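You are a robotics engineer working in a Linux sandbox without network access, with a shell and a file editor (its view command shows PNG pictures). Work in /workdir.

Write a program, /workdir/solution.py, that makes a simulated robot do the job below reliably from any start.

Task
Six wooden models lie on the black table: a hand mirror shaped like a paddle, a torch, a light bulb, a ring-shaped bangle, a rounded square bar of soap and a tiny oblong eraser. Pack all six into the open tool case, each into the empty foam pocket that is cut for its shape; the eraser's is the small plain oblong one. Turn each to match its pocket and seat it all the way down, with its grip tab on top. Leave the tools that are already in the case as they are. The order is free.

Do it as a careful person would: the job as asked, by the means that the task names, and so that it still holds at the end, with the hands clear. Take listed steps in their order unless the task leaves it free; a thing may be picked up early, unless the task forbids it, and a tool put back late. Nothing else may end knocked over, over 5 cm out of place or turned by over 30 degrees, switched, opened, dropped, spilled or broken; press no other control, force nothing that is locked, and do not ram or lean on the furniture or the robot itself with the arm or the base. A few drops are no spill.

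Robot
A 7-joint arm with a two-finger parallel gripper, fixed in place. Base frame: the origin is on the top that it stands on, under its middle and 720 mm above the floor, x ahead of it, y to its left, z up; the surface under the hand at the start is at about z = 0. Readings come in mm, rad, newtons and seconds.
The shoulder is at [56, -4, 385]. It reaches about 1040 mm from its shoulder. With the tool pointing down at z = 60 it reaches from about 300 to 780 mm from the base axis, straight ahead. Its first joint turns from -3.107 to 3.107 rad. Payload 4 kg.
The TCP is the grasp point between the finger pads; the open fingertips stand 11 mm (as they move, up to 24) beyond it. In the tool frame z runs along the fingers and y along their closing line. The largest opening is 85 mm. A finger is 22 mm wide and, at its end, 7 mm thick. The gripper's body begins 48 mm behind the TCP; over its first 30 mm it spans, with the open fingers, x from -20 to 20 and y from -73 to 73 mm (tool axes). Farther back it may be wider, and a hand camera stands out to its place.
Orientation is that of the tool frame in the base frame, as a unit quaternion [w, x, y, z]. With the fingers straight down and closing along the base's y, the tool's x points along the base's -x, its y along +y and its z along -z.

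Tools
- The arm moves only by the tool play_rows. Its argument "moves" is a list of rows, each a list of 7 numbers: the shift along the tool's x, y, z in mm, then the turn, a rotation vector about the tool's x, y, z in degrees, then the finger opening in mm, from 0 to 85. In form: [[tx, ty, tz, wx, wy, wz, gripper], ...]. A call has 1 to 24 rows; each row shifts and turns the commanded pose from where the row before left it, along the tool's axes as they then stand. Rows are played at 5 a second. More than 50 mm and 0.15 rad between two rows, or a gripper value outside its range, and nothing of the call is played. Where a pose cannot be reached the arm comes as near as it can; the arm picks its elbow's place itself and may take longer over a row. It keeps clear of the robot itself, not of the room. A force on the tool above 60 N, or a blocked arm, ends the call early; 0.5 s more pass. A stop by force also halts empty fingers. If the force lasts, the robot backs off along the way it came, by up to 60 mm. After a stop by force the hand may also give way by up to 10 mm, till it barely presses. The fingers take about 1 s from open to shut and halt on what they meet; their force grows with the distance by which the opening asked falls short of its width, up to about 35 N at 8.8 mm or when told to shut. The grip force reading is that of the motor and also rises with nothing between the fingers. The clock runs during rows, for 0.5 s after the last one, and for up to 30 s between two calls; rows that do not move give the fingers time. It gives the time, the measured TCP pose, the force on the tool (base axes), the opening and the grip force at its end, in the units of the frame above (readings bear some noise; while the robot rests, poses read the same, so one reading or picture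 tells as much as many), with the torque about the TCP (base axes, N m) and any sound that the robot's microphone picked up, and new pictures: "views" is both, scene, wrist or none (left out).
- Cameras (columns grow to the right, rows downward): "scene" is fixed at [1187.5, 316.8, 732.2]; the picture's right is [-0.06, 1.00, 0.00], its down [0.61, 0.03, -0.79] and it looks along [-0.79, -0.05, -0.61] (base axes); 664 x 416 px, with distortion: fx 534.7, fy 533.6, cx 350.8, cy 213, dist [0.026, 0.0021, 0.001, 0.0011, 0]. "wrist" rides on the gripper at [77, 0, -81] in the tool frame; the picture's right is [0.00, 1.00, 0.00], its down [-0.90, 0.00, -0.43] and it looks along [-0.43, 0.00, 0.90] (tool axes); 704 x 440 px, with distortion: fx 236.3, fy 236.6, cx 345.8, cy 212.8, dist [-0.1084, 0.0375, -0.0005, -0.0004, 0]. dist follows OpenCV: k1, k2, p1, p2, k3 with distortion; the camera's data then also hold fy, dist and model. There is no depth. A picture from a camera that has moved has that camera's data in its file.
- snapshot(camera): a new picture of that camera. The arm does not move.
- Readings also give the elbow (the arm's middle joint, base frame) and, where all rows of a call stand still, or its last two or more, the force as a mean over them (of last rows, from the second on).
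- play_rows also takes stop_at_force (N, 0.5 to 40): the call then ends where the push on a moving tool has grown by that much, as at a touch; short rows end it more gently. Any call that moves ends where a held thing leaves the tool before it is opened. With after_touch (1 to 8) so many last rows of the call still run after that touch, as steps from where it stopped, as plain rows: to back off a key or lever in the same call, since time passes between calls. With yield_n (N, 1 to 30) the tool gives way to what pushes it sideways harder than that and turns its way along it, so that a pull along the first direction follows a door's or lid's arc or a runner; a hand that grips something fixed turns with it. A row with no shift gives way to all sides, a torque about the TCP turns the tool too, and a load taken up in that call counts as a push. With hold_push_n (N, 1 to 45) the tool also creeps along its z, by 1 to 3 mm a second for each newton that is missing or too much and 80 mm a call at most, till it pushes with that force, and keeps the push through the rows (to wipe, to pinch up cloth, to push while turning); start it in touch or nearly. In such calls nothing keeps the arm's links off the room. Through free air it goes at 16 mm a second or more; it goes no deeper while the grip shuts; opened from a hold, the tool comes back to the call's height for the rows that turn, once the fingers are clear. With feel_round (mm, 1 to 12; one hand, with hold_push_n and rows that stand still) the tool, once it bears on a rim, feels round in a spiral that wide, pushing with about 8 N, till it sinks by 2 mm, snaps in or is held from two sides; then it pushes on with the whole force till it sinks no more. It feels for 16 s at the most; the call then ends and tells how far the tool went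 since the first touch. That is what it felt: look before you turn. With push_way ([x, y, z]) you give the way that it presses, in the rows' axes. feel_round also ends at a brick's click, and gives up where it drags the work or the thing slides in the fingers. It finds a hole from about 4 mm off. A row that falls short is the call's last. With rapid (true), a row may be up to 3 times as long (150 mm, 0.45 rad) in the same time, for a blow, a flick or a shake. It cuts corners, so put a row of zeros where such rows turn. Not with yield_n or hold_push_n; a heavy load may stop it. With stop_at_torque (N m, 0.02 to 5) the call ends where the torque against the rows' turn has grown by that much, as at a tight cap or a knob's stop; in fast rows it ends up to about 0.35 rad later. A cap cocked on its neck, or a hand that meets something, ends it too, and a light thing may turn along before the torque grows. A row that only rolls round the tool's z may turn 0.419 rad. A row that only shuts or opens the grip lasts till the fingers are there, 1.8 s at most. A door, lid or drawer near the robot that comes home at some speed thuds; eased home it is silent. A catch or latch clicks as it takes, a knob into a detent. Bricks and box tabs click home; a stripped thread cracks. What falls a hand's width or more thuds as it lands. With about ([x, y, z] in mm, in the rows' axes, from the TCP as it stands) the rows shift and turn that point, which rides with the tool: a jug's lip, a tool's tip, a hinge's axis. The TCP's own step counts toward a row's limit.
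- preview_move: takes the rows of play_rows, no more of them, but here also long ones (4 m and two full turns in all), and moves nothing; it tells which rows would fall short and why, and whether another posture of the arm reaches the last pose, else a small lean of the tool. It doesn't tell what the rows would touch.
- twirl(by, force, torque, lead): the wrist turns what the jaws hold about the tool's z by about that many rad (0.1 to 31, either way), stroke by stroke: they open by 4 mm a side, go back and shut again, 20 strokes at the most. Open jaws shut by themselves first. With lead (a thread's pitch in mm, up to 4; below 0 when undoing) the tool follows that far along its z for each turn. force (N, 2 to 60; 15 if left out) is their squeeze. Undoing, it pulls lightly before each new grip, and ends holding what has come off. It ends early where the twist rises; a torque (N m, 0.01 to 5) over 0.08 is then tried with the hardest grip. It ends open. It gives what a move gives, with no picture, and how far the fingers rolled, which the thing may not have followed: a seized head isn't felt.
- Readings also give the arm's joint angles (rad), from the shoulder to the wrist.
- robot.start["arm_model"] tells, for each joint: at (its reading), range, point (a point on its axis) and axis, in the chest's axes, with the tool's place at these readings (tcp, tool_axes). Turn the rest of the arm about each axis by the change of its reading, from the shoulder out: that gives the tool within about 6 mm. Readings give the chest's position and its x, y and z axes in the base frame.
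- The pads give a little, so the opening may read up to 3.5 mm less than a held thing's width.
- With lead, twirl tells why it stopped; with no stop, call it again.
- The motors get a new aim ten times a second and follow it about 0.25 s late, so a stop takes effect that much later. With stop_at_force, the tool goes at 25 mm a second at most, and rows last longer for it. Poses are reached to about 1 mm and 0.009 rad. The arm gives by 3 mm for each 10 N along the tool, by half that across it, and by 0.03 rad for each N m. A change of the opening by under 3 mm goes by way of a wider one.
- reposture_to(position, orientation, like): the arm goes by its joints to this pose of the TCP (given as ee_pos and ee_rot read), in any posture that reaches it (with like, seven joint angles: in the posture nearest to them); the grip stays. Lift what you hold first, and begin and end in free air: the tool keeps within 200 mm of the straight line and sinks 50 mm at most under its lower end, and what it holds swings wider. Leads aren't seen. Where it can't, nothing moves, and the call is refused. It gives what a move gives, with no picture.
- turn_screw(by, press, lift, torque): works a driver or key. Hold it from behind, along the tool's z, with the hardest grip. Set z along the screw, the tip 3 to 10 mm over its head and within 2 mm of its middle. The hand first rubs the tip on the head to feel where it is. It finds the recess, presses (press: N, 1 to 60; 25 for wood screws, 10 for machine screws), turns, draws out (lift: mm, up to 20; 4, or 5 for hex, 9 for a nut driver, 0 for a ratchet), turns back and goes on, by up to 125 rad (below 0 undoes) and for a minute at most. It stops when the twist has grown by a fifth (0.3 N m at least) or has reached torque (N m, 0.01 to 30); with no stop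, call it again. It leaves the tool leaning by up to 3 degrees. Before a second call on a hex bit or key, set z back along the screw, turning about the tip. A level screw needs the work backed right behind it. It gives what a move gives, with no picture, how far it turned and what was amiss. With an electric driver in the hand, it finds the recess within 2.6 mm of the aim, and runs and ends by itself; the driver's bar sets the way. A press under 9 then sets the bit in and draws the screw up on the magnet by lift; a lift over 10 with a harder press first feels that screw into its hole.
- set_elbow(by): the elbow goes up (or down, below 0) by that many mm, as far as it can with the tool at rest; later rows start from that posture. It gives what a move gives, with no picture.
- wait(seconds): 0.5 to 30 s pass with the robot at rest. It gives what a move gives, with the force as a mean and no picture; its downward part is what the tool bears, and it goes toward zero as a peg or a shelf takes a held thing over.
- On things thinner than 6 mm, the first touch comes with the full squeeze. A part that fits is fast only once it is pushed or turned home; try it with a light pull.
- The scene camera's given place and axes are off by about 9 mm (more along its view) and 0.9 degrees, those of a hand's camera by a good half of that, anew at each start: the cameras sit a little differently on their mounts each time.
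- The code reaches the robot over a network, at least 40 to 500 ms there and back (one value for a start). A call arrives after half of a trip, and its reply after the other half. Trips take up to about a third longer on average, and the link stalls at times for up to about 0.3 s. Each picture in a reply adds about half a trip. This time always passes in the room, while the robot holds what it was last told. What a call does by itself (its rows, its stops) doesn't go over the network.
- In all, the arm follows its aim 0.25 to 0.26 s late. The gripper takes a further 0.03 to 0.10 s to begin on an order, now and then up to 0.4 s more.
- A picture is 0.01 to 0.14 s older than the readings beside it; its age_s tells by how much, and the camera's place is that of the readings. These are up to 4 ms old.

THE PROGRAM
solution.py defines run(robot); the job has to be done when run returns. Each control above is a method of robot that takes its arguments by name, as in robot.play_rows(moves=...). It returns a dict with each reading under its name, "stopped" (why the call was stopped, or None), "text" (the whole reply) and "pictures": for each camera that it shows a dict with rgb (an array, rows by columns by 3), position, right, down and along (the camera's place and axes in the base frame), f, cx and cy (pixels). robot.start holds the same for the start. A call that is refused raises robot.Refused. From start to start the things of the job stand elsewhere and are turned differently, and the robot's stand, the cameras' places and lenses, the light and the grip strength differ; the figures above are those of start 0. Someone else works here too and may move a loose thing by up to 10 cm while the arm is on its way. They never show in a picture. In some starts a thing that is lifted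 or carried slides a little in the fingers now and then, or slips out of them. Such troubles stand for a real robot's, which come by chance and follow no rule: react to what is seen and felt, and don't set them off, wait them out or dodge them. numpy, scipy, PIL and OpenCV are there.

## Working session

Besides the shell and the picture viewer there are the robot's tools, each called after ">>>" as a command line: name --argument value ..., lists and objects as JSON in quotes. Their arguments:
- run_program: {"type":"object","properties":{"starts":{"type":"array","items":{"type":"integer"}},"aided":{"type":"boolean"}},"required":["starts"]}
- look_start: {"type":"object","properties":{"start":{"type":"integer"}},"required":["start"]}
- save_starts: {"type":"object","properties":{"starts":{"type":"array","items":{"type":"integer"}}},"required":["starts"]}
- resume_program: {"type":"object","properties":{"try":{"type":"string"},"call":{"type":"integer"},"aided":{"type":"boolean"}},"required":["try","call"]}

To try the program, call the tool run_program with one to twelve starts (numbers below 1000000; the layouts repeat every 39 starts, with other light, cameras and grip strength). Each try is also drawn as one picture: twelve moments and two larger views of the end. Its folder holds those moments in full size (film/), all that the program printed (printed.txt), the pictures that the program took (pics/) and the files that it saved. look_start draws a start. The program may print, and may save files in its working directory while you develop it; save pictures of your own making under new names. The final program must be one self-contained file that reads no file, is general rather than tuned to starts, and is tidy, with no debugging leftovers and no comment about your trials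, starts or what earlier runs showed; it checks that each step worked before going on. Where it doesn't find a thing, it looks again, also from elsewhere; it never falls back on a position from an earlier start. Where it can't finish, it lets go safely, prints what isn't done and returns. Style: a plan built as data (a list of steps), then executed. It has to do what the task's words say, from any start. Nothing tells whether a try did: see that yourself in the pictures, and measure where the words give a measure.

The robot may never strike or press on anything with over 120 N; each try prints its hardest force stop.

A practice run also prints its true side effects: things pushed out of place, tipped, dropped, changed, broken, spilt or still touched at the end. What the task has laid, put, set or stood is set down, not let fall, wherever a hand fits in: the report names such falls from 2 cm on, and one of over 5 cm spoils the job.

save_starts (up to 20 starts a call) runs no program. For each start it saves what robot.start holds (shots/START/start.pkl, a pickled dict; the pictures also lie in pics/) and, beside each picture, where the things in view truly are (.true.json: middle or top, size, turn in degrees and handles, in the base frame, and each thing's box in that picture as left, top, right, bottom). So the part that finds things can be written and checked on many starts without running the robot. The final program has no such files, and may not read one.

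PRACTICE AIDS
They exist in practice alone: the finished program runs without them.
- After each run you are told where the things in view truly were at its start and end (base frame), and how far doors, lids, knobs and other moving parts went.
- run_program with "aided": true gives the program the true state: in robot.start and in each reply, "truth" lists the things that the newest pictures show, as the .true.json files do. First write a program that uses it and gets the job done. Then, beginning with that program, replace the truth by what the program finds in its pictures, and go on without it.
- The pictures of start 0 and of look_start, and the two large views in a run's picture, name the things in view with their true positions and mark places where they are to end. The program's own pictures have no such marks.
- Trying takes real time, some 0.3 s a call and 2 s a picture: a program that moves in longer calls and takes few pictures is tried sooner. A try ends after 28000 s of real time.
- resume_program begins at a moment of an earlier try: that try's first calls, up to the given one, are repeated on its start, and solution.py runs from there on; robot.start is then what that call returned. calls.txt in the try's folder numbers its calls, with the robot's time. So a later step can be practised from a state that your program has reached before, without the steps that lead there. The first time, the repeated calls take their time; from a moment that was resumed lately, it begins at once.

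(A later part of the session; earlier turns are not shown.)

```bash
cd /workdir/dev; cat src/e_plan.py
```

```text
# ---------------------------------------------------------------------------------- planning

STANDOFF = pose((0, 0, -55))    # from a grip back to where the hand takes its last look
HOVER = 45                      # height of a carried model over the foam or table before it is lowered


@dataclass(eq=False)
class Grip:
    hold: np.ndarray            # the tool's pose in the model's frame once the fingers are shut
    reach: np.ndarray           # the same before that; it differs where shutting turns the model
    width: float
    opening: float
    cost: float
    packs: bool = False         # whether it is true and deep enough to seat the model with


@dataclass
class Transfer:
    """How a model gets from where it lies to its pocket, or to a better place on the table."""
    grip: Grip
    ready: np.ndarray           # posture before the grip
    escape: list                # shifts that lift the model clear
    goal: np.ndarray            # the model's pose at the end, in the case's frame
    hover: np.ndarray           # posture over the goal


def tab_grips(shape):
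    """Grips across and along the tab, leaning about the closing line."""
    long, thick, _ = shape.tab_size
    full = min(14.5, (shape.seat @ shape.tab)[2, 3] - FOAM_TOP - 1.5)
    overhang = shape.centre[0] - shape.tab[0, 3]
    balance = np.clip(overhang, min(11 - long / 2, 0), max(long / 2 - 11, 0))
    kinds = [(full, 0), (8, 0), (full, 0.3), (full, -0.3), (full, 0.6), (full, -0.6)]
    for quarter, lean, (depth, twist) in itertools.product(range(4), np.radians(np.arange(-60, 61, 5)), kinds):
        lengthwise, sunk = quarter % 2, depth - 11 * abs(np.sin(lean))
        if sunk < 2 or lengthwise and twist:
            continue
        width, along = (long, 0) if lengthwise else (thick, balance)
        middle = shape.tab @ flat_pose(along, 0, quarter * np.pi / 2) @ TOOL_DOWN
        hold = (middle @ pose((0, 0, 0.7 * sunk), (0, lean, 0))
                @ pose((0, 0, 0.3 * sunk / np.cos(lean) - fingertip(width))))
        lever = 0 if lengthwise else abs(overhang - balance)
        cost = (1.2 * lengthwise + 0.09 * lever + (1.5 if lean > 0 else 3) * lean ** 2 + 4 * abs(twist)
                + 0.5 * (full - depth))
        # A model that hangs off the side of the pads may swing, which a leaning hand's camera cannot see.
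        packs = (depth, twist) == kinds[0] and -0.62 < lean < (0.2 if lever > 8 else 1.1)
        yield Grip(hold, turned_about(middle[:3, 3], (0, 0, twist)) @ hold, width, width + 26 + 25 * abs(twist),
                   cost, packs)


def body_grips(shape):
    """Grips from all round on the body and the ends of the tab, for a model that does not stand upright."""
    depths, pitch = ((7, 2), 5) if shape.axle is None else ((7,), 15)
    ends = [(apply(shape.tab, (0, 0, -below)), shape.tab[:3, 0], shape.tab_size[0]) for below in (0, 5)]
    for (middle, way, width), depth, lean in [*itertools.product(shape.pinches, depths, range(0, 360, pitch)),
                                              *itertools.product(ends, (3, 0.5), range(0, 360, 5))]:
        for side in (0, np.pi):
            hold = (pose(middle, turn_onto((0, 1, 0), way)) @ pose(turn=(0, np.radians(lean), 0))
                    @ pose((0, 0, depth - fingertip(width)), (0, 0, side)))
            yield Grip(hold, hold, width, width + 14, 6.5 - 0.3 * depth)


def rough_grips(shape, frame):
    """Level grips across the middle of a model as it lies, whatever its faces are like there."""
    probes = np.array(list(itertools.product((-12, 0, 12), np.arange(-46, 47, 2), np.arange(0, -36, -5))))
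    middle = apply(frame, shape.centre)
    height = middle[2] - apply(frame, shape.corners)[:, 2].min()
    for yaw, lean in np.radians(list(itertools.product(range(0, 360, 15), (-45, -30, -15, 0, 15, 30, 45, 55, 65)))):
        back = max((2.5 + 11 * abs(np.sin(lean)) - height), -2)
        tips = inverse(frame) @ pose(middle + (0, 0, back), (0, 0, yaw)) @ pose(turn=(0, np.pi + lean, 0))
        inside = probes[shape.close_distance(apply(tips, probes)) < 0.5, 1]
        if len(inside) and 8 < (width := np.ptp(inside) + 1) < 72:
            hold = tips @ pose((0, (inside.min() + inside.max()) / 2, -fingertip(width)))
            yield Grip(hold, hold, width, width + 12, 6 + 0.05 * width)


@cache
def grips_on(shape):
    """All grips in which only the pads touch the model."""
    def fits(grip):
        balls = hand_balls(grip.width + 3)
        return (shape.close_distance(apply(grip.hold, balls[:, :3])) > balls[:, 3] - 1.5).all()

    return list(filter(fits, [*tab_grips(shape), *body_grips(shape)]))


def clears_table(frame, grip, margin):
    """Whether the hand, open or shut, stays above the table with this grip on a model that lies so."""
    up = (frame @ grip.hold)[2]
    return up[2] < -0.2 and all((balls[:, :3] @ up[:3] + up[3] - balls[:, 3]).min() > margin
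                                for balls in map(hand_balls, (grip.width, grip.opening)))


@cache
def stages(shape):
    """The poses in which a model can be let go on the table, best first.

    Each comes with the grips that suit it, and those among them that lead on to a better pose.
    """
    steady = [rest for rest in shape.rests if apply(rest, shape.centre)[2] < shape.centre[2] + 22]
    result, useful = [], {grip: 0 for grip in grips_on(shape) if grip.packs}
    for frame in [steady[0], *shape.tilts, *steady[1:]]:
        grips = [grip for grip in grips_on(shape) if clears_table(frame, grip, 3.5)]
        stays = any(frame is rest for rest in steady)
        onward = {grip: cost for grip, cost in useful.items() if stays and clears_table(frame, grip, 1)}
        if onward or not stays:
            result.append((frame, set(grips), onward))
            useful = dict.fromkeys(grips, 3 * tilt_of(frame)) | useful
    return result


def rise_over(shape, frame):
    """How far a model is lifted from where it lies or is to lie."""
    lowest = apply(frame, shape.corners)[:, 2].min()
    return HOVER + (max(FOAM_TOP - lowest, 0) if lowest > 100 else 0)


class Planner:
    """Chooses postures, routes, viewpoints and grips."""

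    JOINT_WEIGHTS = np.array([1, 1, 0.8, 0.8, 0.6, 0.6, 0.4])

    def __init__(self, kinematics):
        self.kinematics = kinematics

    def effort(self, a, b):
        return length((a - b) * self.JOINT_WEIGHTS)

    def route(self, room, start, goal, gap, load=None):
        """Postures from start to goal, such that even moves of the joints between them hit nothing."""
        nodes = np.vstack([start, goal, self.waypoints(start, goal)])
        ends, at_ends = self.margins(room, nodes[:2], gap, load)

        def free(joints):
            # A tight place at either end may be left and entered, on a way that widens.
            places, margins = self.margins(room, joints, gap, load)
            away = length(places[:, None] - ends)[..., None]
            wanted = np.minimum((at_ends - (2, 6, 0.2, 25) + (0.08, 0.4, 0, 0) * away).min(1), (22, 95, 0.8, 220))
            return (margins > wanted).all(1)

        nodes = np.vstack([nodes[:2], nodes[2:][free(nodes[2:])]])
        stops = self.kinematics.forward(nodes)[0][:, :3, 3] * (1, 1, 2) * bool(load)    # a load stays low and near
        costs, checked = self.effort(nodes[:, None], nodes) + length(stops[:, None] - stops) / 500 + 0.2, set()
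        while len(checked) < 400:
            totals, following = dijkstra(costs, indices=1, return_predecessors=True)
            if np.isinf(totals[0]):
                break
            path = [0]
            while path[-1] != 1:
                path.append(following[path[-1]])
            for a, b in set(itertools.pairwise(path)) - checked:
                checked.add((a, b))
                if not free(np.linspace(nodes[a], nodes[b], 7 + int(self.effort(nodes[a], nodes[b]) / 0.03))).all():
                    costs[a, b] = costs[b, a] = np.inf
                    costs[[a, b]] += 0.002 * len(checked)       # so that other waypoints get their turn
                    break
            else:
                return nodes[path]
        return None

    def way_out(self, room, joints):
        """A posture with room to spare, on the way along which the clearance grows fastest."""
        steps = 0.04 * unit(list(itertools.product(*[(0, 1, -1)] * 4, *[(0,)] * 3)))
        for _ in range(12):
            clearance = self.margins(room, joints + steps, 85, None)[1][:, 0]
            if clearance[0] < 25:
                joints = joints + steps[clearance.argmax()]
        return joints

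    def waypoints(self, start, goal):
        """Postures above and beside the direct way."""
        seeds = np.linspace(start, goal, 4)
        tools = self.kinematics.forward(seeds)[0]
        targets = np.array([shifted(tool, (x, y, z)) for tool in tools
                            for x, y in ((0, 0), (90, 0), (-90, 0), (0, 90), (0, -90))
                            for z in (tools[[0, -1], 2, 3].max() - tool[2, 3], 40, 130, 250, 380)])
        joints, _ = self.kinematics.follow(np.repeat(seeds, len(targets) // len(seeds), 0), targets)
        reared = [seeds - angle * np.eye(7)[1] for angle in (0.15, 0.35, 0.6)]
        high = [seeds * (1, 0, 0, 0, 1, 1, 1) + (0, q2, 0, q4, 0, 0, 0) for q2, q4 in ((0.3, 1.3), (-0.1, 1.5))]
        # With the upper arm erect, the elbow can change sides while the hand stays where it is.
        bearings = np.linspace(*np.arctan2(tools[[0, -1], 1, 3], tools[[0, -1], 0, 3]), len(seeds))
        erect = [(seed[0], 0, seed[0] - bearing, q4, 0, 1.5, seed[6])
                 for seed, bearing in zip(seeds, bearings) for q4 in (1.3, 1.6)]
        joints = np.vstack([joints, *reared, *high, erect])
        return joints[self.kinematics.slack(joints) > 0.02]

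    def margins(self, room, joints, gap, load):
        """The tool's places, each with its clearance and height, and how level and far from an edge a load is."""
        tools, balls = self.kinematics.forward(joints)[0], hand_balls(gap, load)
        clearance = np.minimum(room.clearance(tools, balls), self.kinematics.link_clearance(joints, room))
        height = (carry(tools, balls[:, :3])[..., 2] - balls[:, 3]).min(1)
        level = inside = np.ones(len(tools))
        if load:
            level, inside = tools[:, 2, :3] @ load.hold[2, :3], room.from_edges(tools[:, :3, 3])
        return tools[:, :3, 3], np.column_stack([clearance, height, level, inside])

    def viewpoints(self, room, joints, mount, point, distance, slant, earlier, margin):
        """Postures that show a point from about this distance and slant, unlike earlier views; best first."""
        sight = np.array([-np.sin(0.2), 0, np.cos(0.2)])
        turns = Rotation.from_euler("ZYX", list(itertools.product(
            np.radians(np.arange(0, 360, 22.5)), np.pi + np.array([-0.4, -0.1, 0.2, 0.5, 0.8, 1.05]),
            (-0.5, 0, 0.5)))).as_matrix()
        tools = np.array([pose(point - turn @ (mount[:3, 3] + distance * sight), turn) for turn in turns])
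        tools = tools[room.clearance(tools, hand_balls(85)) > margin]
        rays = tools[:, :3, :3] @ sight
        around = point + prism(arc(0, 0, distance / 5, count=7), 0)
        costs = (3 * np.abs(np.arccos(np.clip(-rays[:, 2], -1, 1)) - slant)
                 + 6 * room.hides(carry(tools, mount[None, :3, 3]), around).mean(1))
        for view in earlier:
            costs += 2.5 * np.exp(-(length(rays - unit(point - view.eye[:3, 3])) / 0.55) ** 2)
            costs += 1.2 * np.exp(-length(tools[:, :3, 1] - view.carrier[:3, 1]) ** 2)
        postures, index = self.kinematics.postures(tools)
        costs = costs[index] + self.kinematics.strain(postures) + 0.5 * self.effort(postures, joints)
        clear = self.kinematics.link_clearance(postures, room) > margin
        return postures[clear][np.argsort(costs[clear])]

    def stances(self, room, tools, backs, gaps, origins=None):
        """For each tool pose, the best posture at the pose from which the hand glides in, and its cost.

        With origins, the cost includes the way from these postures.
        """
        costs, best = np.full(len(tools), np.inf), np.zeros((len(tools), 7))
        clear = np.zeros(len(tools), bool)
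        for gap in set(gaps):
            same = np.equal(gaps, gap)
            clear[same] = np.minimum(*(room.clearance(frames[same], hand_balls(gap))
                                       for frames in (tools, backs))) > 0
        outer, index = self.kinematics.postures(backs[clear])
        index = np.flatnonzero(clear)[index]
        inner, good = self.kinematics.follow(outer, tools[index])
        links = np.minimum(*(self.kinematics.link_clearance(joints, room) for joints in (inner, outer)))
        good &= (self.kinematics.slack(inner) > 0.03) & (links > 8)
        values = (np.maximum(self.kinematics.strain(inner), self.kinematics.strain(outer))
                  + 1.5 * ramp(links, 50, 8) ** 2 + 2 * ramp(room.clearance(tools, HAND_BALLS), 20, 0)[index] ** 2)
        if origins is not None:
            values += 0.6 * self.effort(origins[index], outer)
        for k in np.flatnonzero(good):
            if values[k] < costs[index[k]]:
                costs[index[k]], best[index[k]] = values[k], outer[k]
        return costs, best

    def picks(self, room, frame, grips):
        tools = frame @ np.array([grip.reach for grip in grips])
        costs, postures = self.stances(room, tools, tools @ STANDOFF, [grip.opening for grip in grips])
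        return costs + [grip.cost for grip in grips], postures

    def places(self, room, shape, goal, grips, origins=None):
        tools = room.case @ goal @ np.array([grip.hold for grip in grips])
        gaps = [grip.width + 14 for grip in grips]
        return self.stances(room, tools, raised(tools, rise_over(shape, goal)), gaps, origins)

    def escape(self, room, shape, frame, grip, posture):
        """Shifts that lift a gripped model, out from under the case if need be, and the posture after them."""
        tool, load = frame @ grip.reach, Load(shape, grip.hold)
        balls = hand_balls(grip.width, load)
        ways = prism(arc(0, 0, 1, count=13)[:-1], 0) @ room.case[:3, :3].T
        for span in (0, 25, 50, 80, 120, 170):
            options = []
            for way in span * ways[:12 if span else 1]:
                shifts = [np.array([0, 0, 12]), way + (0, 0, 12), way + (0, 0, rise_over(shape, frame))]
                track = np.vstack([np.linspace(a, b, 6) for a, b in itertools.pairwise(shifts)])
                tools = np.array([shifted(tool, shift) for shift in track])
                clearance = room.clearance(tools, balls)
                overhead = room.from_things(apply(tool, load.points) + way + (0, 0, 140)).min()
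                if overhead < 12 or clearance.min() < min(clearance[0], 6) - 1:
                    continue
                joints, reached = self.kinematics.follow(np.tile(posture, (len(tools), 1)), tools, 8)
                if (reached.all() and self.kinematics.slack(joints).min() > 0
                        and self.kinematics.link_clearance(joints, room).min() > 8):
                    options.append((min(overhead, 30) + clearance.mean(), shifts, joints[-1]))
            if options:
                return max(options, key=lambda option: option[0])[1:]
        return None, None

    def transfer(self, room, shape, frame, picks, goals):
        """The easiest way, if there is one, from a pick to a goal; both come with their costs."""
        if not picks:
            return None
        costs, readies, grips = zip(*picks)
        options = []
        for goal, goal_cost in goals:
            more, hovers = self.places(room, shape, goal, grips, np.array(readies))
            options += [(cost, grip, ready, goal, hover)
                        for cost, grip, ready, hover in zip(more + costs + goal_cost, grips, readies, hovers)
                        if np.isfinite(cost)]
        for _, grip, ready, goal, hover in sorted(options, key=lambda option: option[0])[:12]:
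            shifts, lifted = self.escape(room, shape, frame, grip, ready)
            if shifts and self.route(room, lifted, hover, grip.width, Load(shape, grip.hold)) is not None:
                return Transfer(grip, ready, shifts, goal, hover)
        return None

    def free_places(self, room, shape, frame, stage):
        """Clear places on the table, the handiest first, each as the poses in which the model fits there."""
        spots = apply(room.table, grid((-520, 400), (220, 740), 40, 0).reshape(-1, 3))
        space = np.minimum(*(room.from_things(spots + (0, 0, z)) for z in (10, 60)))
        costs = (np.abs(length(spots[:, :2] - self.kinematics.shoulder[:2]) - 540)
                 + 0.3 * length(spots - frame[:3, 3]) - 2 * np.minimum(space, shape.radius + 70)
                 - 2 * np.minimum(room.from_edges(spots), 280))
        tried = []
        for spot in spots[np.argsort(costs)]:
            if all(length(spot - other) > 90 for other in tried):
                tried.append(spot)
                goals = np.array([pose(spot, (0, 0, yaw)) @ stage for yaw in np.radians(np.arange(0, 360, 30))])
                clear = room.from_things(carry(goals, shape.cloud)).min(1) > 30
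                if clear.any():
                    yield inverse(room.case) @ goals[clear]

    def staging(self, room, shape, frame, picks, stage, onward):
        """A transfer to a place on the table where the onward grips, given with their costs, are in reach."""
        grips = sorted(onward, key=lambda grip: onward[grip] + grip.cost)[:24]
        later = [onward[grip] for grip in grips]
        for goals in itertools.islice(self.free_places(room, shape, frame, stage), 6 if picks else 0):
            costs = [(self.picks(room, room.case @ goal, grips)[0] + later).min() if grips else 0 for goal in goals]
            if found := self.transfer(room, shape, frame, picks[:40], zip(goals, costs)):
                return found
        return None

    def possible_picks(self, room, frame, grips, failed):
        """Cost, posture and grip for the grips in reach, best first; a kind that keeps failing comes last."""
        def doubt(grip):
            alike = sum(np.trace(other.hold[:3, :3].T @ grip.hold[:3, :3]) > 1 + 2 * np.cos(0.5) for other in failed)
            return 3 * max(alike - 1, 0)

        grips = [grip for grip in grips if clears_table(frame, grip, 0.5)]
        picks = zip(*self.picks(room, frame, grips), grips) if grips else ()
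        return sorted(((cost + doubt(grip), ready, grip) for cost, ready, grip in picks if np.isfinite(cost)),
                      key=lambda pick: pick[0])

    def transfers(self, room, shape, failed=()):
        """Straight to the pocket where one grip serves both ends; else to the table, as upright as can be."""
        frame, room = room.models[shape], room.without(shape)
        picks = self.possible_picks(room, frame, grips_on(shape), failed)
        yield self.transfer(room, shape, frame, [pick for pick in picks if pick[2].packs],
                            [(seat, 0) for seat in shape.seats])
        for stage, suited, onward in stages(shape):
            if stage is shape.rests[0]:
                to_seat = np.min([self.places(room, shape, seat, onward)[0] for seat in shape.seats], axis=0)
                onward = dict(zip(onward, to_seat))
            yield self.staging(room, shape, frame, [pick for pick in picks if pick[2] in suited], stage, onward)
        picks += self.possible_picks(room, frame, rough_grips(shape, frame), failed)
        yield self.staging(room, shape, frame, picks, shape.on_table(frame[:3, :3]), {})
```

```bash
cd /workdir/dev; cat src/f_job.py
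```

```text
# --------------------------------------------------------------------------------- the robot

class Arm:
    """Drives the robot and keeps its latest reading."""

    STILL = [0.0] * 6

    def __init__(self, robot):
        self.robot, self.reading = robot, robot.start
        self.aim, self.opening = self.tool, 85      # what the tool and the fingers were last told
        self.kinematics = Kinematics(robot.start)
        self.given_mount = inverse(self.tool) @ picture_pose(robot.start["pictures"]["wrist"])
        self.camera = Camera(self.given_mount)

    @property
    def tool(self):
        return tool_pose(self.reading)

    @property
    def joints(self):
        return np.array(self.reading["joint angles"])

    @property
    def gap(self):
        return self.reading["finger_gap"]

    def note(self, reading):
        self.reading = reading
        if reading["stopped"]:
            self.aim = self.tool
        return not reading["stopped"]

    def play(self, rows, **options):
        """Plays rows with the fingers as last told; True if nothing stopped them."""
        moves = [[*map(float, row), float(self.opening)] for row in rows]
        return self.note(self.robot.play_rows(moves=moves, **options))

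    def set_fingers(self, opening):
        if opening != self.opening:
            self.opening = min(opening, 85)
            self.play([self.STILL] * 2)

    def glide(self, target, step=8, **options):
        """Moves the tool straight to a pose, by this many mm a row; True if nothing stopped it."""
        way, self.aim = inverse(self.aim) @ target, target
        shift, turn = way[:3, 3], turn_vector(way)
        count = 1 + int(max(length(shift), 150 * length(turn)) / step)
        track = [pose(share * shift, share * turn) for share in np.linspace(0, 1, count + 1)]
        moves = [inverse(a) @ b for a, b in itertools.pairwise(track)]
        rows = [[*move[:3, 3], *np.degrees(turn_vector(move))] for move in moves] + [self.STILL]
        return all(self.play(rows[k:k + 24], **options) for k in range(0, len(rows), 24))

    def swing(self, joints, halvings=2):
        """Goes a short way by the joints, in parts if the robot refuses the whole; True if nothing stopped it."""
        tool = self.kinematics.forward(joints[None])[0][0]
        orientation = np.roll(Rotation.from_matrix(tool[:3, :3]).as_quat(), 1)
        try:
            reading = self.robot.reposture_to(position=tool[:3, 3].tolist(), orientation=orientation.tolist(),
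                                              like=joints.tolist())
        except self.robot.Refused:
            if not halvings:
                return self.glide(tool, 15)
            return all(self.swing(goal, halvings - 1) for goal in ((self.joints + joints) / 2, joints))
        self.aim = tool
        return self.note(reading)

    def wrist_view(self):
        self.play([self.STILL], views="wrist")
        picture = self.reading["pictures"]["wrist"]
        carrier = pose(self.reading["ee_pos"], picture_pose(picture)[:3, :3] @ self.given_mount[:3, :3].T)
        return View(picture, self.camera, carrier, self.gap)

    def scene_view(self):
        picture = self.robot.snapshot(camera="scene")["pictures"]["scene"]
        return View(picture, Camera(np.eye(4)), picture_pose(picture))


# ----------------------------------------------------------------------------------- the job

# Places to look at, in the case's frame.
FOAM_MIDDLE = (20, 40, FOAM_TOP)
TABLE_SPOTS = [(60, 560, 0), (-40, 430, 0), (-250, 580, 0), (-470, 330, 0)]
OUTER_SPOTS = [(-520, 650, 0), (-500, 120, 0), (-200, 780, 0), (180, 760, 0), (240, 380, 0), (-200, 330, 0)]
NUDGES = [(0, 0), (0, 0), (2, 0), (-2, 0), (0, 2), (0, -2)]


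class Job:
    """The steps of the job. Each raises Setback if it has not worked."""

    def __init__(self, robot):
        self.arm = Arm(robot)
        self.planner = Planner(self.arm.kinematics)
        self.room = self.load = self.transfer = self.way_back = None
        self.close_views = []
        self.lost_at = {}
        self.failed = {shape: [] for shape in SHAPES}

    # Moving and looking

    def travel(self, goals, replans=3):
        """Goes to the first of these postures to which there is a clear route."""
        routes = (self.planner.route(self.room, self.arm.joints, goal, self.arm.gap, self.load) for goal in goals)
        route = next((route for route in routes if route is not None), None)
        if route is None:
            raise Setback("the arm finds no clear way")
        for start, end in itertools.pairwise(route):
            for joints in np.linspace(start, end, 2 + int(np.abs(end - start).max() / 0.8))[1:]:
                self.check_move(self.arm.swing(joints))
                if replans and np.abs(self.arm.joints - joints).max() > 0.25:
                    return self.travel(goals, replans - 1)

    def check_move(self, finished):
        if self.load and self.arm.gap < min(1.0, self.transfer.grip.width - 4):
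            shape, self.load = self.load.shape, None
            self.lost_at[shape] = self.arm.tool[:3, 3]
            raise Setback("it slipped out of the fingers")
        if not finished:
            raise Setback(f"the arm was stopped ({self.arm.reading['stopped']})")

    def look(self, point, distance, slants, earlier=(), margin=25):
        """The earlier views and, for each slant from the vertical, a new one of the point."""
        views = list(earlier)
        for slant in slants:
            self.travel(self.planner.viewpoints(self.room, self.arm.joints, self.arm.camera.mount, point,
                                                distance, slant, views, margin)[:60:5])
            views.append(self.arm.wrist_view())
        return views

    def take_stock(self, views, level, wanted, worst_lie):
        """Finds the wanted models in the views, and others that have plainly left their places."""
        for shape, frame in self.room.models.items():
            if shape not in wanted and not level and frame[2, 3] < 100:
                fit = judge(views, partial(shape_edges, shape), frame, self.room)
                if fit.seen > 0.8 and fit.score < 0.3:
                    wanted = [*wanted, shape]
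        found = find_models(wanted, views, self.room, level, worst_lie)
        self.room.models.update(found)
        return found

    def missing(self):
        return [shape for shape in SHAPES if shape not in self.room.models]

    def unpacked(self):
        return [shape for shape in SHAPES if not (self.room and self.room.is_seated(shape))]

    # Finding the case and the models

    def spot_case(self):
        """Finds the case roughly, in the fixed camera's picture or else in the hand's."""
        for take_view in (self.arm.scene_view, self.arm.wrist_view):
            view = take_view()
            case, match = spot_case(view, flat_pose(400, 0, 0), 850, np.radians(np.arange(0, 360, 5)), 8)
            if match > 0.35:
                case = fit_case([view], case, (20, 20, 0.1, 1e-3, 1e-3, 0.05), (10, 8, 5), SHAPES).frame
                self.room = Room(case, doubt=30)
                return
        raise Setback("the case is not in sight")

    def free_arm(self):
        """Draws the arm away from anything that it stands close to."""
        self.arm.set_fingers(85)
        self.check_move(self.arm.swing(self.planner.way_out(self.room, self.arm.joints)))

    def measure_case(self):
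        """Measures the case from several sides, and with it the hand camera's mount and colour cast."""
        views = self.look(apply(self.room.case, FOAM_MIDDLE), 380, [0.25], margin=40)
        case, match = spot_case(views[0], self.room.case, 100, np.radians(np.arange(-6, 7, 1.5)), 4)
        if match < 0.35:
            raise Setback("the hand's camera does not find the case")
        self.room = Room(case)
        views = self.look(apply(self.room.case, FOAM_MIDDLE), 290, [0.55, 0.15, 0.55], views, margin=40)
        foam = apply(self.room.case, grid((-300, 195), (330, 240), 10, FOAM_TOP))
        red, _, blue = np.median(np.vstack([sample(view.rgb, view.project(foam))[view.shows(foam)]
                                            for view in views]), 0)
        self.arm.camera.blue_gain = red / blue
        for view in views:
            view.develop()
        for reaches in ((16, 14, 12, 10, 8), (8, 6, 6, 4), (4, 3, 2, 2)):
            fit = fit_case(views, self.room.case, (10, 10, 5, 0.01, 0.01, 0.05), reaches, self.unpacked(),
                           mount_spread=(5, 5, 6, 0.01, 0.01, 0.01))
            self.room.case = fit.frame
        if fit.score < GOOD_FIT:
            self.arm.camera.mount = self.arm.given_mount
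            raise Setback("the pockets do not match the pictures")

    def survey_table(self):
        views = []
        for count, spot in enumerate(TABLE_SPOTS + OUTER_SPOTS, 1):
            views += self.look(apply(self.room.table, spot), 430, [0.3], views[-1:])[-1:]
            if count >= len(TABLE_SPOTS) and count % 2 == 0:
                self.take_stock(views, 0, self.missing(), UPRIGHT)
                self.take_stock(views, 0, self.missing(), TIPPED)
                if not self.missing():
                    return

    def search(self, shape):
        """Looks for a model that is not where it was: near there first, then everywhere."""
        points = list(apply(self.room.case, [*TABLE_SPOTS, FOAM_MIDDLE, *OUTER_SPOTS]))
        if shape in self.lost_at:
            last = self.lost_at[shape]
            points = [last, *sorted(points, key=lambda point: length((point - last)[:2]))]
        for point in points:
            if shape in self.room.models:
                return
            self.arm.set_fingers(85)
            level = self.room.level_under(point)
            with suppress(Setback):
                self.take_stock(self.look((*point[:2], level), 370, [0.25, 0.5]), level, [shape], ASKEW)
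        if shape not in self.room.models:
            raise DeadEnd("it is nowhere to be seen")

    def inspect(self, shape):
        """Measures a model from close by."""
        point = self.lost_at[shape] = apply(self.room.models[shape], shape.centre)
        self.arm.set_fingers(85)
        self.close_views = []
        for slants in ([0.5, 0.6], [0.3]):
            self.close_views = self.look(point, 185 + 0.4 * shape.radius, slants, self.close_views)
            found = self.take_stock(self.close_views, self.room.level_under(point), [shape], ASKEW)
            if shape in found and tilt_of(found[shape]) < 0.15:
                return
        if shape not in found:
            del self.room.models[shape]
            raise Setback("it is no longer where it was")

    # Moving one model

    def choose_grip(self, shape):
        if self.room.is_covered(shape):
            raise DeadEnd("another model lies over its pocket")
        self.transfer = next(filter(None, self.planner.transfers(self.room, shape, self.failed[shape])), None)
        if not self.transfer:
            raise DeadEnd("no grip on it can be reached")
        self.failed[shape].append(self.transfer.grip)       # till it has served

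    def approach(self, shape):
        """Brings the open fingers in front of the model and sees that it is still there."""
        self.arm.set_fingers(self.transfer.grip.opening)
        self.travel([self.transfer.ready])
        views = [view.clear_of(self.room.without(shape)) for view in (self.arm.wrist_view(), *self.close_views)]
        frame = self.room.models[shape]
        fit = fit_model(shape, views[:1], frame, self.room, SLIDING)
        away = length(apply(fit.frame, shape.centre) - apply(frame, shape.centre))
        if fit.seen > 0.2 and (fit.score < 0.4 or away > 5 and fit.score > GOOD_FIT):
            raise Setback("it has been moved")
        self.room.models[shape] = fit_model(shape, views, frame, self.room).frame

    def grasp(self, shape):
        grip = self.transfer.grip
        target = self.room.models[shape] @ grip.reach
        self.check_move(self.arm.glide(target, 5, stop_at_force=12) or difference(self.arm.tool, target)[0] < 4)
        miss = (inverse(target) @ self.arm.tool)[:3, 3] * (1, 0, 1)
        self.arm.set_fingers(0)
        if not max(grip.width - 6, 1) < self.arm.gap < grip.width + 4:
            width = self.arm.gap
            self.arm.set_fingers(grip.opening)
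            raise Setback(f"the fingers shut to {width:.0f} mm instead of {grip.width:.0f} mm")
        self.load = Load(shape, grip.hold @ pose(miss), grip.hold @ pose(miss))

    def lift(self, shape):
        tool, shifts = self.arm.tool, self.transfer.escape
        below = shifted(self.room.models.pop(shape), shifts[-1] * (1, 1, 0))
        self.way_back = None
        for shift in shifts if shifts[-1][:2].any() else shifts[-1:]:
            self.check_move(self.arm.glide(shifted(tool, shift)))
        below = below @ self.transfer.grip.reach @ inverse(self.transfer.grip.hold)
        self.way_back = replace(self.transfer, goal=inverse(self.room.case) @ below, hover=self.arm.joints)
        self.measure_load()
        if difference(self.load.hold, self.transfer.grip.hold)[0] > 7:
            raise Setback("it has slid in the fingers")

    def measure_load(self):
        """Sees how the model sits in the fingers; returns the rest of the view."""
        view, load = self.arm.wrist_view(), self.load
        self.check_move(True)
        fit, slid = fit_held_model(load.shape, view.clear_of(self.room), view.carrier @ inverse(load.settled),
                                   self.room)
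        load.hold = inverse(fit.frame) @ view.carrier
        if slid:
            load.settled = load.hold
        view.free &= ~view.cover(load.shape.parts, fit.frame)
        return view

    def carry(self, shape):
        self.travel([self.transfer.hover])

    def tool_over_goal(self, height):
        return raised(self.room.case @ self.transfer.goal @ self.load.hold, height)

    def track_case(self, views):
        """Corrects the case's pose by the pockets that these views show."""
        fit = fit_case(views, self.room.case, (1, 1, 0.2, 5e-4, 5e-4, 0.003), (6, 4, 3), self.unpacked())
        if fit.score < 0.4 and fit.seen > 0.1:
            case, _ = spot_case(views[0], self.room.case, 110, np.radians(np.arange(-21, 22, 1.5)), 4)
            fit = fit_case(views, case, (8, 8, 0.2, 5e-4, 5e-4, 0.03), (12, 8, 6, 4, 3), self.unpacked())
        if fit.score > GOOD_FIT:
            self.room.move_case(fit.frame)

    def align(self, height):
        """Brings the model this high over its goal, measuring it and the pockets in the same pictures."""
        views = []
        for _ in range(3):
            views.append(self.measure_load())
            if self.transfer.goal[2, 3] > 100:
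                self.track_case(views)
            target = self.tool_over_goal(height)
            close = np.less(difference(self.arm.tool, target), (3, 0.04)).all()
            self.arm.glide(target, 5, stop_at_force=8)
            self.check_move(True)
            if close:
                return

    def lower(self, nudge):
        """Lowers the model till it stands; returns how far that is above its goal."""
        seated = shifted(self.tool_over_goal(0), self.room.case[:3, :2] @ nudge)
        if any(nudge):
            self.arm.glide(raised(seated, self.arm.aim[2, 3] - seated[2, 3]))
        if self.arm.glide(raised(seated, 8), 2, stop_at_force=5):
            self.arm.glide(raised(seated, -12), 1, stop_at_force=5)
        self.check_move(True)
        return self.arm.tool[2, 3] - seated[2, 3]

    def set_down(self, shape):
        """Sets the model down, afresh if it stops short; well inside its pocket it needs no third try."""
        depth = rise_over(shape, self.transfer.goal) - HOVER
        for count, nudge in enumerate(NUDGES):
            self.align(depth + 8)
            if self.lower(nudge) < (max(0.55 * depth, 10) if count else 5.5):
                return
            rise = self.tool_over_goal(depth + 12)[2, 3] - self.arm.aim[2, 3]
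            self.check_move(self.arm.glide(raised(self.arm.aim, max(rise, 5))))
        raise Setback("it does not go all the way down")

    def release(self, shape):
        """Opens the fingers and draws them up along their pads."""
        frame = self.room.models[shape] = self.arm.tool @ inverse(self.load.hold)
        self.load = None
        self.arm.set_fingers(self.transfer.grip.width + 14)
        closing = self.arm.tool[:3, 1]
        upward = unit((0, 0, 1) - closing[2] * closing)
        self.check_move(self.arm.glide(shifted(self.arm.tool, rise_over(shape, frame) * upward)))

    def confirm(self, shape):
        """Sees from two sides how the model has come to lie."""
        frame = self.room.models[shape]
        self.failed[shape].clear()
        if frame[2, 3] > 100:
            self.arm.set_fingers(85)
            views = self.look(apply(frame, shape.centre), 200, [0.5], [self.arm.wrist_view()])
            fit = fit_model(shape, [view.clear_of(self.room.without(shape)) for view in views], frame, self.room)
            self.room.models[shape] = fit.frame
            if fit.score < GOOD_FIT:
                self.lost_at[shape] = self.room.models.pop(shape)[:3, 3]
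            if not self.room.is_seated(shape):
                raise Setback("it is not all the way down in its pocket")

    def recover(self):
        """After a setback: sets down what is held, if possible where it came from, and backs away."""
        if self.load and self.way_back:
            self.transfer, self.way_back = self.way_back, None
            with suppress(Setback):
                self.check_move(self.arm.glide(raised(self.arm.aim, 30), stop_at_force=10))
                self.carry(self.load.shape)
        if self.load:
            drop = self.arm.tool[2, 3] - self.room.level_under(self.arm.tool[:3, 3])
            self.arm.glide(raised(self.arm.aim, -drop), 2, stop_at_force=5)
            self.release(self.load.shape)
        elif self.room and self.room.clearance(self.arm.tool[None], hand_balls(85))[0] < 10:
            ways_out = np.array([self.arm.aim @ STANDOFF, raised(self.arm.aim, 55), self.arm.aim])
            self.arm.glide(ways_out[self.room.clearance(ways_out, hand_balls(85)).argmax()], stop_at_force=10)

    # Finishing

    def review(self):
        """Looks over the case; a model that is not as it was left counts as unpacked again."""
        self.arm.set_fingers(85)
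        views = self.look(apply(self.room.case, FOAM_MIDDLE), 300, [0.15, 0.45])
        for shape in set(SHAPES) - set(self.unpacked()):
            fit = fit_model(shape, views, self.room.models[shape], self.room)
            if fit.score < GOOD_FIT or np.greater(difference(fit.frame, self.room.models[shape]), (6, 0.15)).any():
                with suppress(Setback):
                    self.confirm(shape)

    def withdraw(self):
        self.look(apply(self.room.case, (0, 200, FOAM_TOP)), 380, [0.2], margin=60)


# ---------------------------------------------------------------------------------- the plan

@dataclass
class Task:
    name: str
    steps: list
    shape: Shape = None         # the model that the steps pack
    attempts: int = 3
    essential: bool = False     # nothing can follow if it fails


MOVE_MODEL = [Job.search, Job.inspect, Job.choose_grip, Job.approach, Job.grasp, Job.lift, Job.carry,
              Job.set_down, Job.release, Job.confirm]
PACKING = [Task(f"pack the {shape.name}", MOVE_MODEL, shape, attempts=10) for shape in SHAPES]
PLAN = [
    Task("find the case", [Job.spot_case, Job.free_arm, Job.measure_case], essential=True),
    Task("survey the table", [Job.survey_table]),
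    *PACKING,
    Task("check the case", [Job.review]),
    *PACKING,                   # whatever is still not in its pocket
    Task("withdraw", [Job.withdraw]),
]


def perform(job, task):
    """Goes through a task's steps, afresh after each setback; True once it is done."""
    subject = [task.shape] if task.shape else []
    for _ in range(task.attempts):
        try:
            for step in task.steps:
                if task.shape and step is not Job.confirm and job.room.is_seated(task.shape):
                    return True
                step(job, *subject)
            if not task.shape or job.room.is_seated(task.shape):
                return True
        except Exception as setback:
            print(f"{task.name}: {setback}")
            with suppress(Exception):
                job.recover()
            if isinstance(setback, DeadEnd) and task.shape:
                break
    return False


def run(robot):
    job = Job(robot)
    for task in PLAN:
        if not perform(job, task) and task.essential:
            break
    left = [shape.name for shape in job.unpacked()]
    print(f"Not packed: {', '.join(left)}." if left else "All six models are in their pockets.")
```

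```bash
cd /workdir/dev; cat build.sh; cat t26.py; echo ------; cat t3.py; echo -----; cat wrap.py; echo ----; cat nt.sh; echo ---; cat an.py; ls ../shots | tr '\n' ' '; tail -2 o2.txt
```

```text
#!/bin/bash
cd /workdir/dev; cat src/*.py > ../solution.py; [ "$1" = final ] || cat wrap.py $1 >> ../solution.py; cd ..; python -c "import solution"; rm -rf __pycache__; wc -l solution.py
"""routes from start postures"""
from t3 import *
R=[];t0=time.time();out=[]
for s in range(28):
    st=pickle.load(open(f'../shots/{s}/start.pkl','rb'));K=Kinematics(st);P=Planner(K);room=trueroom(s);q=np.array(st['joint angles']);m=mount0(st);o=''
    for p,d,mg in ((FOAM_MIDDLE,380,70),((-200,450,20),210,25)):
        for v in P.viewpoints(room,q,m,apply(room.case,p),d,.25,[],mg)[:60:15]:
            r=P.route(room,q,v,85);o+='X' if r is None else str(len(r)-2)
        o+=' '
    out.append(f'{s}:{o}')
print(*out,time.time()-t0)
------
from lib import *
from tab import truth,casepose
import sys
NAMES={'mirror':'wooden hand mirror','torch':'wooden torch','soap':'wooden soap bar','eraser':'wooden eraser','bulb':'wooden light bulb','bangle':'wooden bangle'}
def trueroom(s):
    T=truth(s);th,R,t=casepose(T)
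    return Room(flat_pose(*t,th),{sh:flat_pose(*T[NAMES[sh.name]]['centre'][:2],np.radians(T[NAMES[sh.name]]['yaw']+90*(sh.name=='eraser'))) for sh in SHAPES})
def desc(sh,g):
    h=inverse(sh.tab)@g.hold
    return f"{'E' if g.width>10 else 'S'}{np.degrees(np.arcsin(h[2,0])):.0f}"+('tw' if difference(g.hold,g.reach)[1]>.01 else '')
if __name__=='__main__':
  for s in map(int,sys.argv[1:]) if sys.argv[1:] else range(28):
    st=pickle.load(open(f'../shots/{s}/start.pkl','rb'));K=Kinematics(st);P=Planner(K);room=trueroom(s);q=np.array(st['joint angles']);m=mount0(st);out=[];t0=time.time()
    def go(goal,gap,room,load=None):
        global q
        r=P.route(room,q,goal,gap,load);q=goal
        return 'X' if r is None else str(len(r)-2)
    out.append(go(P.viewpoints(room,q,m,apply(room.case,(0,60,209)),340,.25,[],60)[0],85,room))
    for sh in SHAPES:
      for k in range(3):
        F=room.models[sh];V=P.viewpoints(room,q,m,apply(F,sh.centre),215,.55,[],25)
        a=go(V[0],85,room)
        t=P.next_transfer(room,sh)
        if t is None: out.append(sh.name[:3]+':NONE');break
        a+=go(t.ready,t.grip.opening,room)
        q=K.follow(q[None],shifted(F@t.grip.reach,t.escape[-1])[None],8)[0][0]
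        a+=go(t.hover,t.grip.width,room.without(sh),Load(sh,t.grip.hold))
        room.models[sh]=room.case@t.goal
        e=length(t.escape[-1][:2])
        out.append(f"{sh.name[:3]}:{desc(sh,t.grip)}{'>%d'%round(e) if e else ''}/{a}"+('*' if t.goal[2,3]<100 else ''))
        if t.goal[2,3]>100: break
    print(s,' '.join(out),round(time.time()-t0),flush=True)
-----


# ======================================================================= development wrapper
import pickle as _pickle, time as _time, traceback as _tb
_NAMES={'mirror':'wooden hand mirror','torch':'wooden torch','soap':'wooden soap bar','eraser':'wooden eraser','bulb':'wooden light bulb','bangle':'wooden bangle'}
_MID={'mirror':18,'torch':29,'soap':19.5,'eraser':15.5,'bulb':38,'bangle':16}
_LOG=[];_TXT=[]
def _note(*a): _TXT.append(f'[{len(_LOG)-1}] '+' '.join(map(str,a)))
def _r(v,n=1): return np.round(np.asarray(v,float),n).tolist()
def _err(A,B):
    D=inverse(B)@A;return _r(np.r_[D[:3,3],np.degrees(turn_vector(D))])
def _truth(name):
    for _,_,r in _LOG[::-1]:
        if r.get('pictures'):
            return next((x for x in r.get('truth') or [] if x['name']==name),None)
def _vs(shape,F):
    t=_truth(_NAMES[shape.name]);c=apply(F,(0,0,_MID[shape.name]))
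    if not t: return f'at {_r(c,0)} yaw {np.degrees(yaw_of(F)):.0f} tilt {np.degrees(tilt_of(F)):.1f}'
    return f"est-true {_r(c-t['centre'])} yaw {(np.degrees(yaw_of(F))-t['yaw']+45)%90-45:.1f} tilt {np.degrees(tilt_of(F)):.1f}/{t['tilt']} true {t['centre']} z {t['foot_top_z']}"
class _Rec:
    def __init__(s,robot): s._r=robot;s.start=robot.start;s.Refused=robot.Refused;s._keep('start',{},robot.start)
    def _keep(s,n,k,r):
        r=dict(r);r['pictures']={c:{**{a:b for a,b in p.items() if a!='rgb'},'png':cv2.imencode('.png',np.asarray(p['rgb']))[1]} for c,p in (r.get('pictures') or {}).items()}
        _LOG.append((n,k,r))
    def __getattr__(s,n):
        def f(**k):
            try: r=getattr(s._r,n)(**k)
            except s.Refused as e:
                _LOG.append((n,k,{'refused':str(e)}));_note('REFUSED',n,e);raise
            s._keep(n,k,r)
            for l in r['text'].split('\n'):
                if 'sound' in l or 'heard' in l: _note('SOUND',l)
            if r.get('stopped'): _note('stopped',n,'touch' if 'as much as was asked' in r['stopped'] else r['stopped'],'F',r.get('wrist_force'),'gap',r.get('finger_gap'))
            if n=='reposture_to' and np.abs(np.subtract(r['joint angles'],k['like'])).max()>.15: _note('QERR',_r(np.subtract(r['joint angles'],k['like']),2))
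            return r
        return f
def _spy(name,after=None):
    g=getattr(Job,name)
    def f(job,*a,**k):
        t=_time.process_time()
        try: out=g(job,*a,**k)
        except Setback as e: _note('SETBACK',name,e);raise
        except Exception: _note('BUG',_tb.format_exc());print('BUG',_tb.format_exc()[-400:]);raise
        if name not in('lift','release'): _note(name,a[0].name if a and isinstance(a[0],Shape) else '',f"t={job.arm.reading['time_s']:.0f} cpu={_time.process_time()-t:.1f}",after(job,*a) if after else '')
        return out
    f.__name__=name;setattr(Job,name,f);return f
def _case(job):
    t=_truth('mirror pocket')
    return (_err(job.room.case,flat_pose(*t['top'][:2],np.radians(t['yaw']))@flat_pose(6,96.8,0)) if t else _err(job.room.case,np.eye(4))),'mount',_err(job.arm.camera.mount,job.arm.given_mount)
def _model(job,sh): return _vs(sh,job.room.models[sh]) if sh in job.room.models else None
def _grip(job,sh):
    t=job.transfer;g=t.grip;h=inverse(sh.tab)@g.hold
    return f"w={g.width:.0f} lean={np.degrees(np.arcsin(h[2,0])):.0f} twist={difference(g.hold,g.reach)[1]:.1f} esc={_r(t.escape[-1],0)} goal={_r(t.goal[:3,3],0)} tilt={np.degrees(tilt_of(t.goal)):.0f} ready={_r(t.ready)} hover={_r(t.hover)}"
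_SP={'spot_case':_case,'measure_case':_case,'survey_table':lambda j:[s.name for s in j.missing()],'inspect':_model,'choose_grip':_grip,'approach':_model,
 'grasp':lambda j,s:(j.arm.gap,j.arm.reading['finger_force'],j.arm.reading['wrist_force']),
 'measure_load':lambda j:(_err(inverse(j.load.hold)@j.transfer.grip.hold@pose((0,0,16)),pose((0,0,16))),_vs(j.load.shape,j.arm.tool@inverse(j.load.hold)),j.arm.gap,_HELD[0]),
 'align':lambda j,s:(_case(j)[0],round(float(_LAST[0]),2)),'lower':lambda j,*s:(_err(j.arm.tool@inverse(j.load.hold),j.room.case@j.transfer.goal),j.arm.reading['wrist_force']),
 'confirm':lambda j,s:(_model(j,s),'seat',_err(j.room.models[s],j.room.case@j.transfer.goal),round(float(_LAST[0]),2)),'recover':None,'review':None,'lift':None,'release':None,'search':None}
_NEW={n:_spy(n,a) for n,a in _SP.items() if hasattr(Job,n)}
for _t in globals().get('PLAN',[]): _t.steps[:]=[_NEW.get(s.__name__,s) for s in _t.steps]
_LAST=[0];_refine=refine
def refine(*a,**k):
    f=_refine(*a,**k);_LAST[0]=f.score;return f
_HELD=[0];_fit_held=fit_held_model
def fit_held_model(*a):
    f,s=_fit_held(*a);_HELD[0]=f'{f.score:.2f}/{f.seen:.1f}'+' SLID'*s;return f,s
_run=run
def run(robot):
    try: _run(_Rec(robot))
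    except Exception: _note(_tb.format_exc());print(_tb.format_exc()[-600:])
    finally:
        _pickle.dump(_LOG,open('log.pkl','wb'));open('notes.txt','w').write('\n'.join(_TXT)+'\n')
----
#!/bin/bash
# nt.sh run [from to] : compact notes
awk -v a=${2:-0} -v b=${3:-99999} '{n=substr($1,2)+0; if(n>=a&&n<=b) print}' /workdir/runs/$1/notes.txt | grep -vE "recover|search .* cpu=0.0|align|stopped play_rows touch" | sed -E 's/t=[0-9]+ cpu=[0-3]\.[0-9] ?//; s/t=[0-9]+ cpu/cpu/; s/ready.*//; s/\.0\b//g; s/, / /g; s/measure_load/ml/; s/est-true //; s/twist=0 //; s/esc=\[0 0 45\] //; s/choose_grip/grip/' | cut -c1-150
---
"""an.py prefix : anomalies in the notes"""
import sys,glob,re,ast,numpy as np
for d in sorted(x for a in sys.argv[1:] for x in glob.glob(f'../runs/{a}*')):
    out=[];sh=''
    for l in open(d+'/notes.txt'):
        m=re.match(r'\[(\d+)\] (\S+) (.*)',l)
        if not m: continue
        i,k,t=m.groups();V=[np.array(ast.literal_eval(x)) for x in re.findall(r'\[[-\d., e]+\]',t)]
        if k=='choose_grip':
            sh=t.split()[0];g=re.search(r'w=(\S+) lean=(\S+) twist=(\S+).*tilt=(\d+)',t)
            if V[1][2]<100: out.append(f'{i}:stage {sh} w{g[1]} l{g[2]} >{g[4]}')
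        if k=='REFUSED': out.append('R'+i)
        if 'held thing left' in t: out.append(i+':SLIP')
        elif k in('SETBACK','BUG') and 'slipped' not in t or k=='stopped' and 'touch' not in t: out.append(f"{i}:{k[:4]} {t.replace(' it slipped out of the fingers',' slip').replace('reposture_to','')[:34]}")
        if k=='DROP': out.append(f'{i}:DROP {t.split()[0]}')
        if k=='stopped' and np.linalg.norm(V[0])>15: out.append(f'{i}:F{np.linalg.norm(V[0]):.0f}')
        if k in('inspect','approach','confirm','measure_load') and 'est-true' in t:
            e=V[1] if k=='measure_load' else V[0];a,b=map(float,re.search(r'tilt ([\d.]+)/(\d+)',t).groups())
            if k=='confirm' and V[1][2]<150: pass
            elif np.linalg.norm(e)>4 or abs(a-b)>5: out.append(f'{i}:{k[:4]} {sh if k[0]=="m" else t.split()[0]} err {e.tolist()} {a:.0f}/{b:.0f}')
            elif k=='inspect' and b>8: out.append(f'{i}:lies {b:.0f}{"F" if V[1][2]>100 else ""}')
            elif k=='confirm' and b>3.5 and V[1][2]>100: out.append(f'{i}:seated {sh} tilt {b:.0f}')
        if k=='lower' and V[0][2]>5.5: out.append(f'{i}:short {sh} {V[0][2]}')
    print(d[8:],' | '.join(out))
0 1 10 100 101 102 104 11 118 12 13 133 14 141 15 157 16 17 172 18 180 19 196 2 20 21 211 219 22 23 24 25 26 27 3 4 5 6 7 79 8 82 85 88 9 90 94 99 92 8 2 1 2 1 1 1 
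93 9 1 1 1 1 1 1 
```

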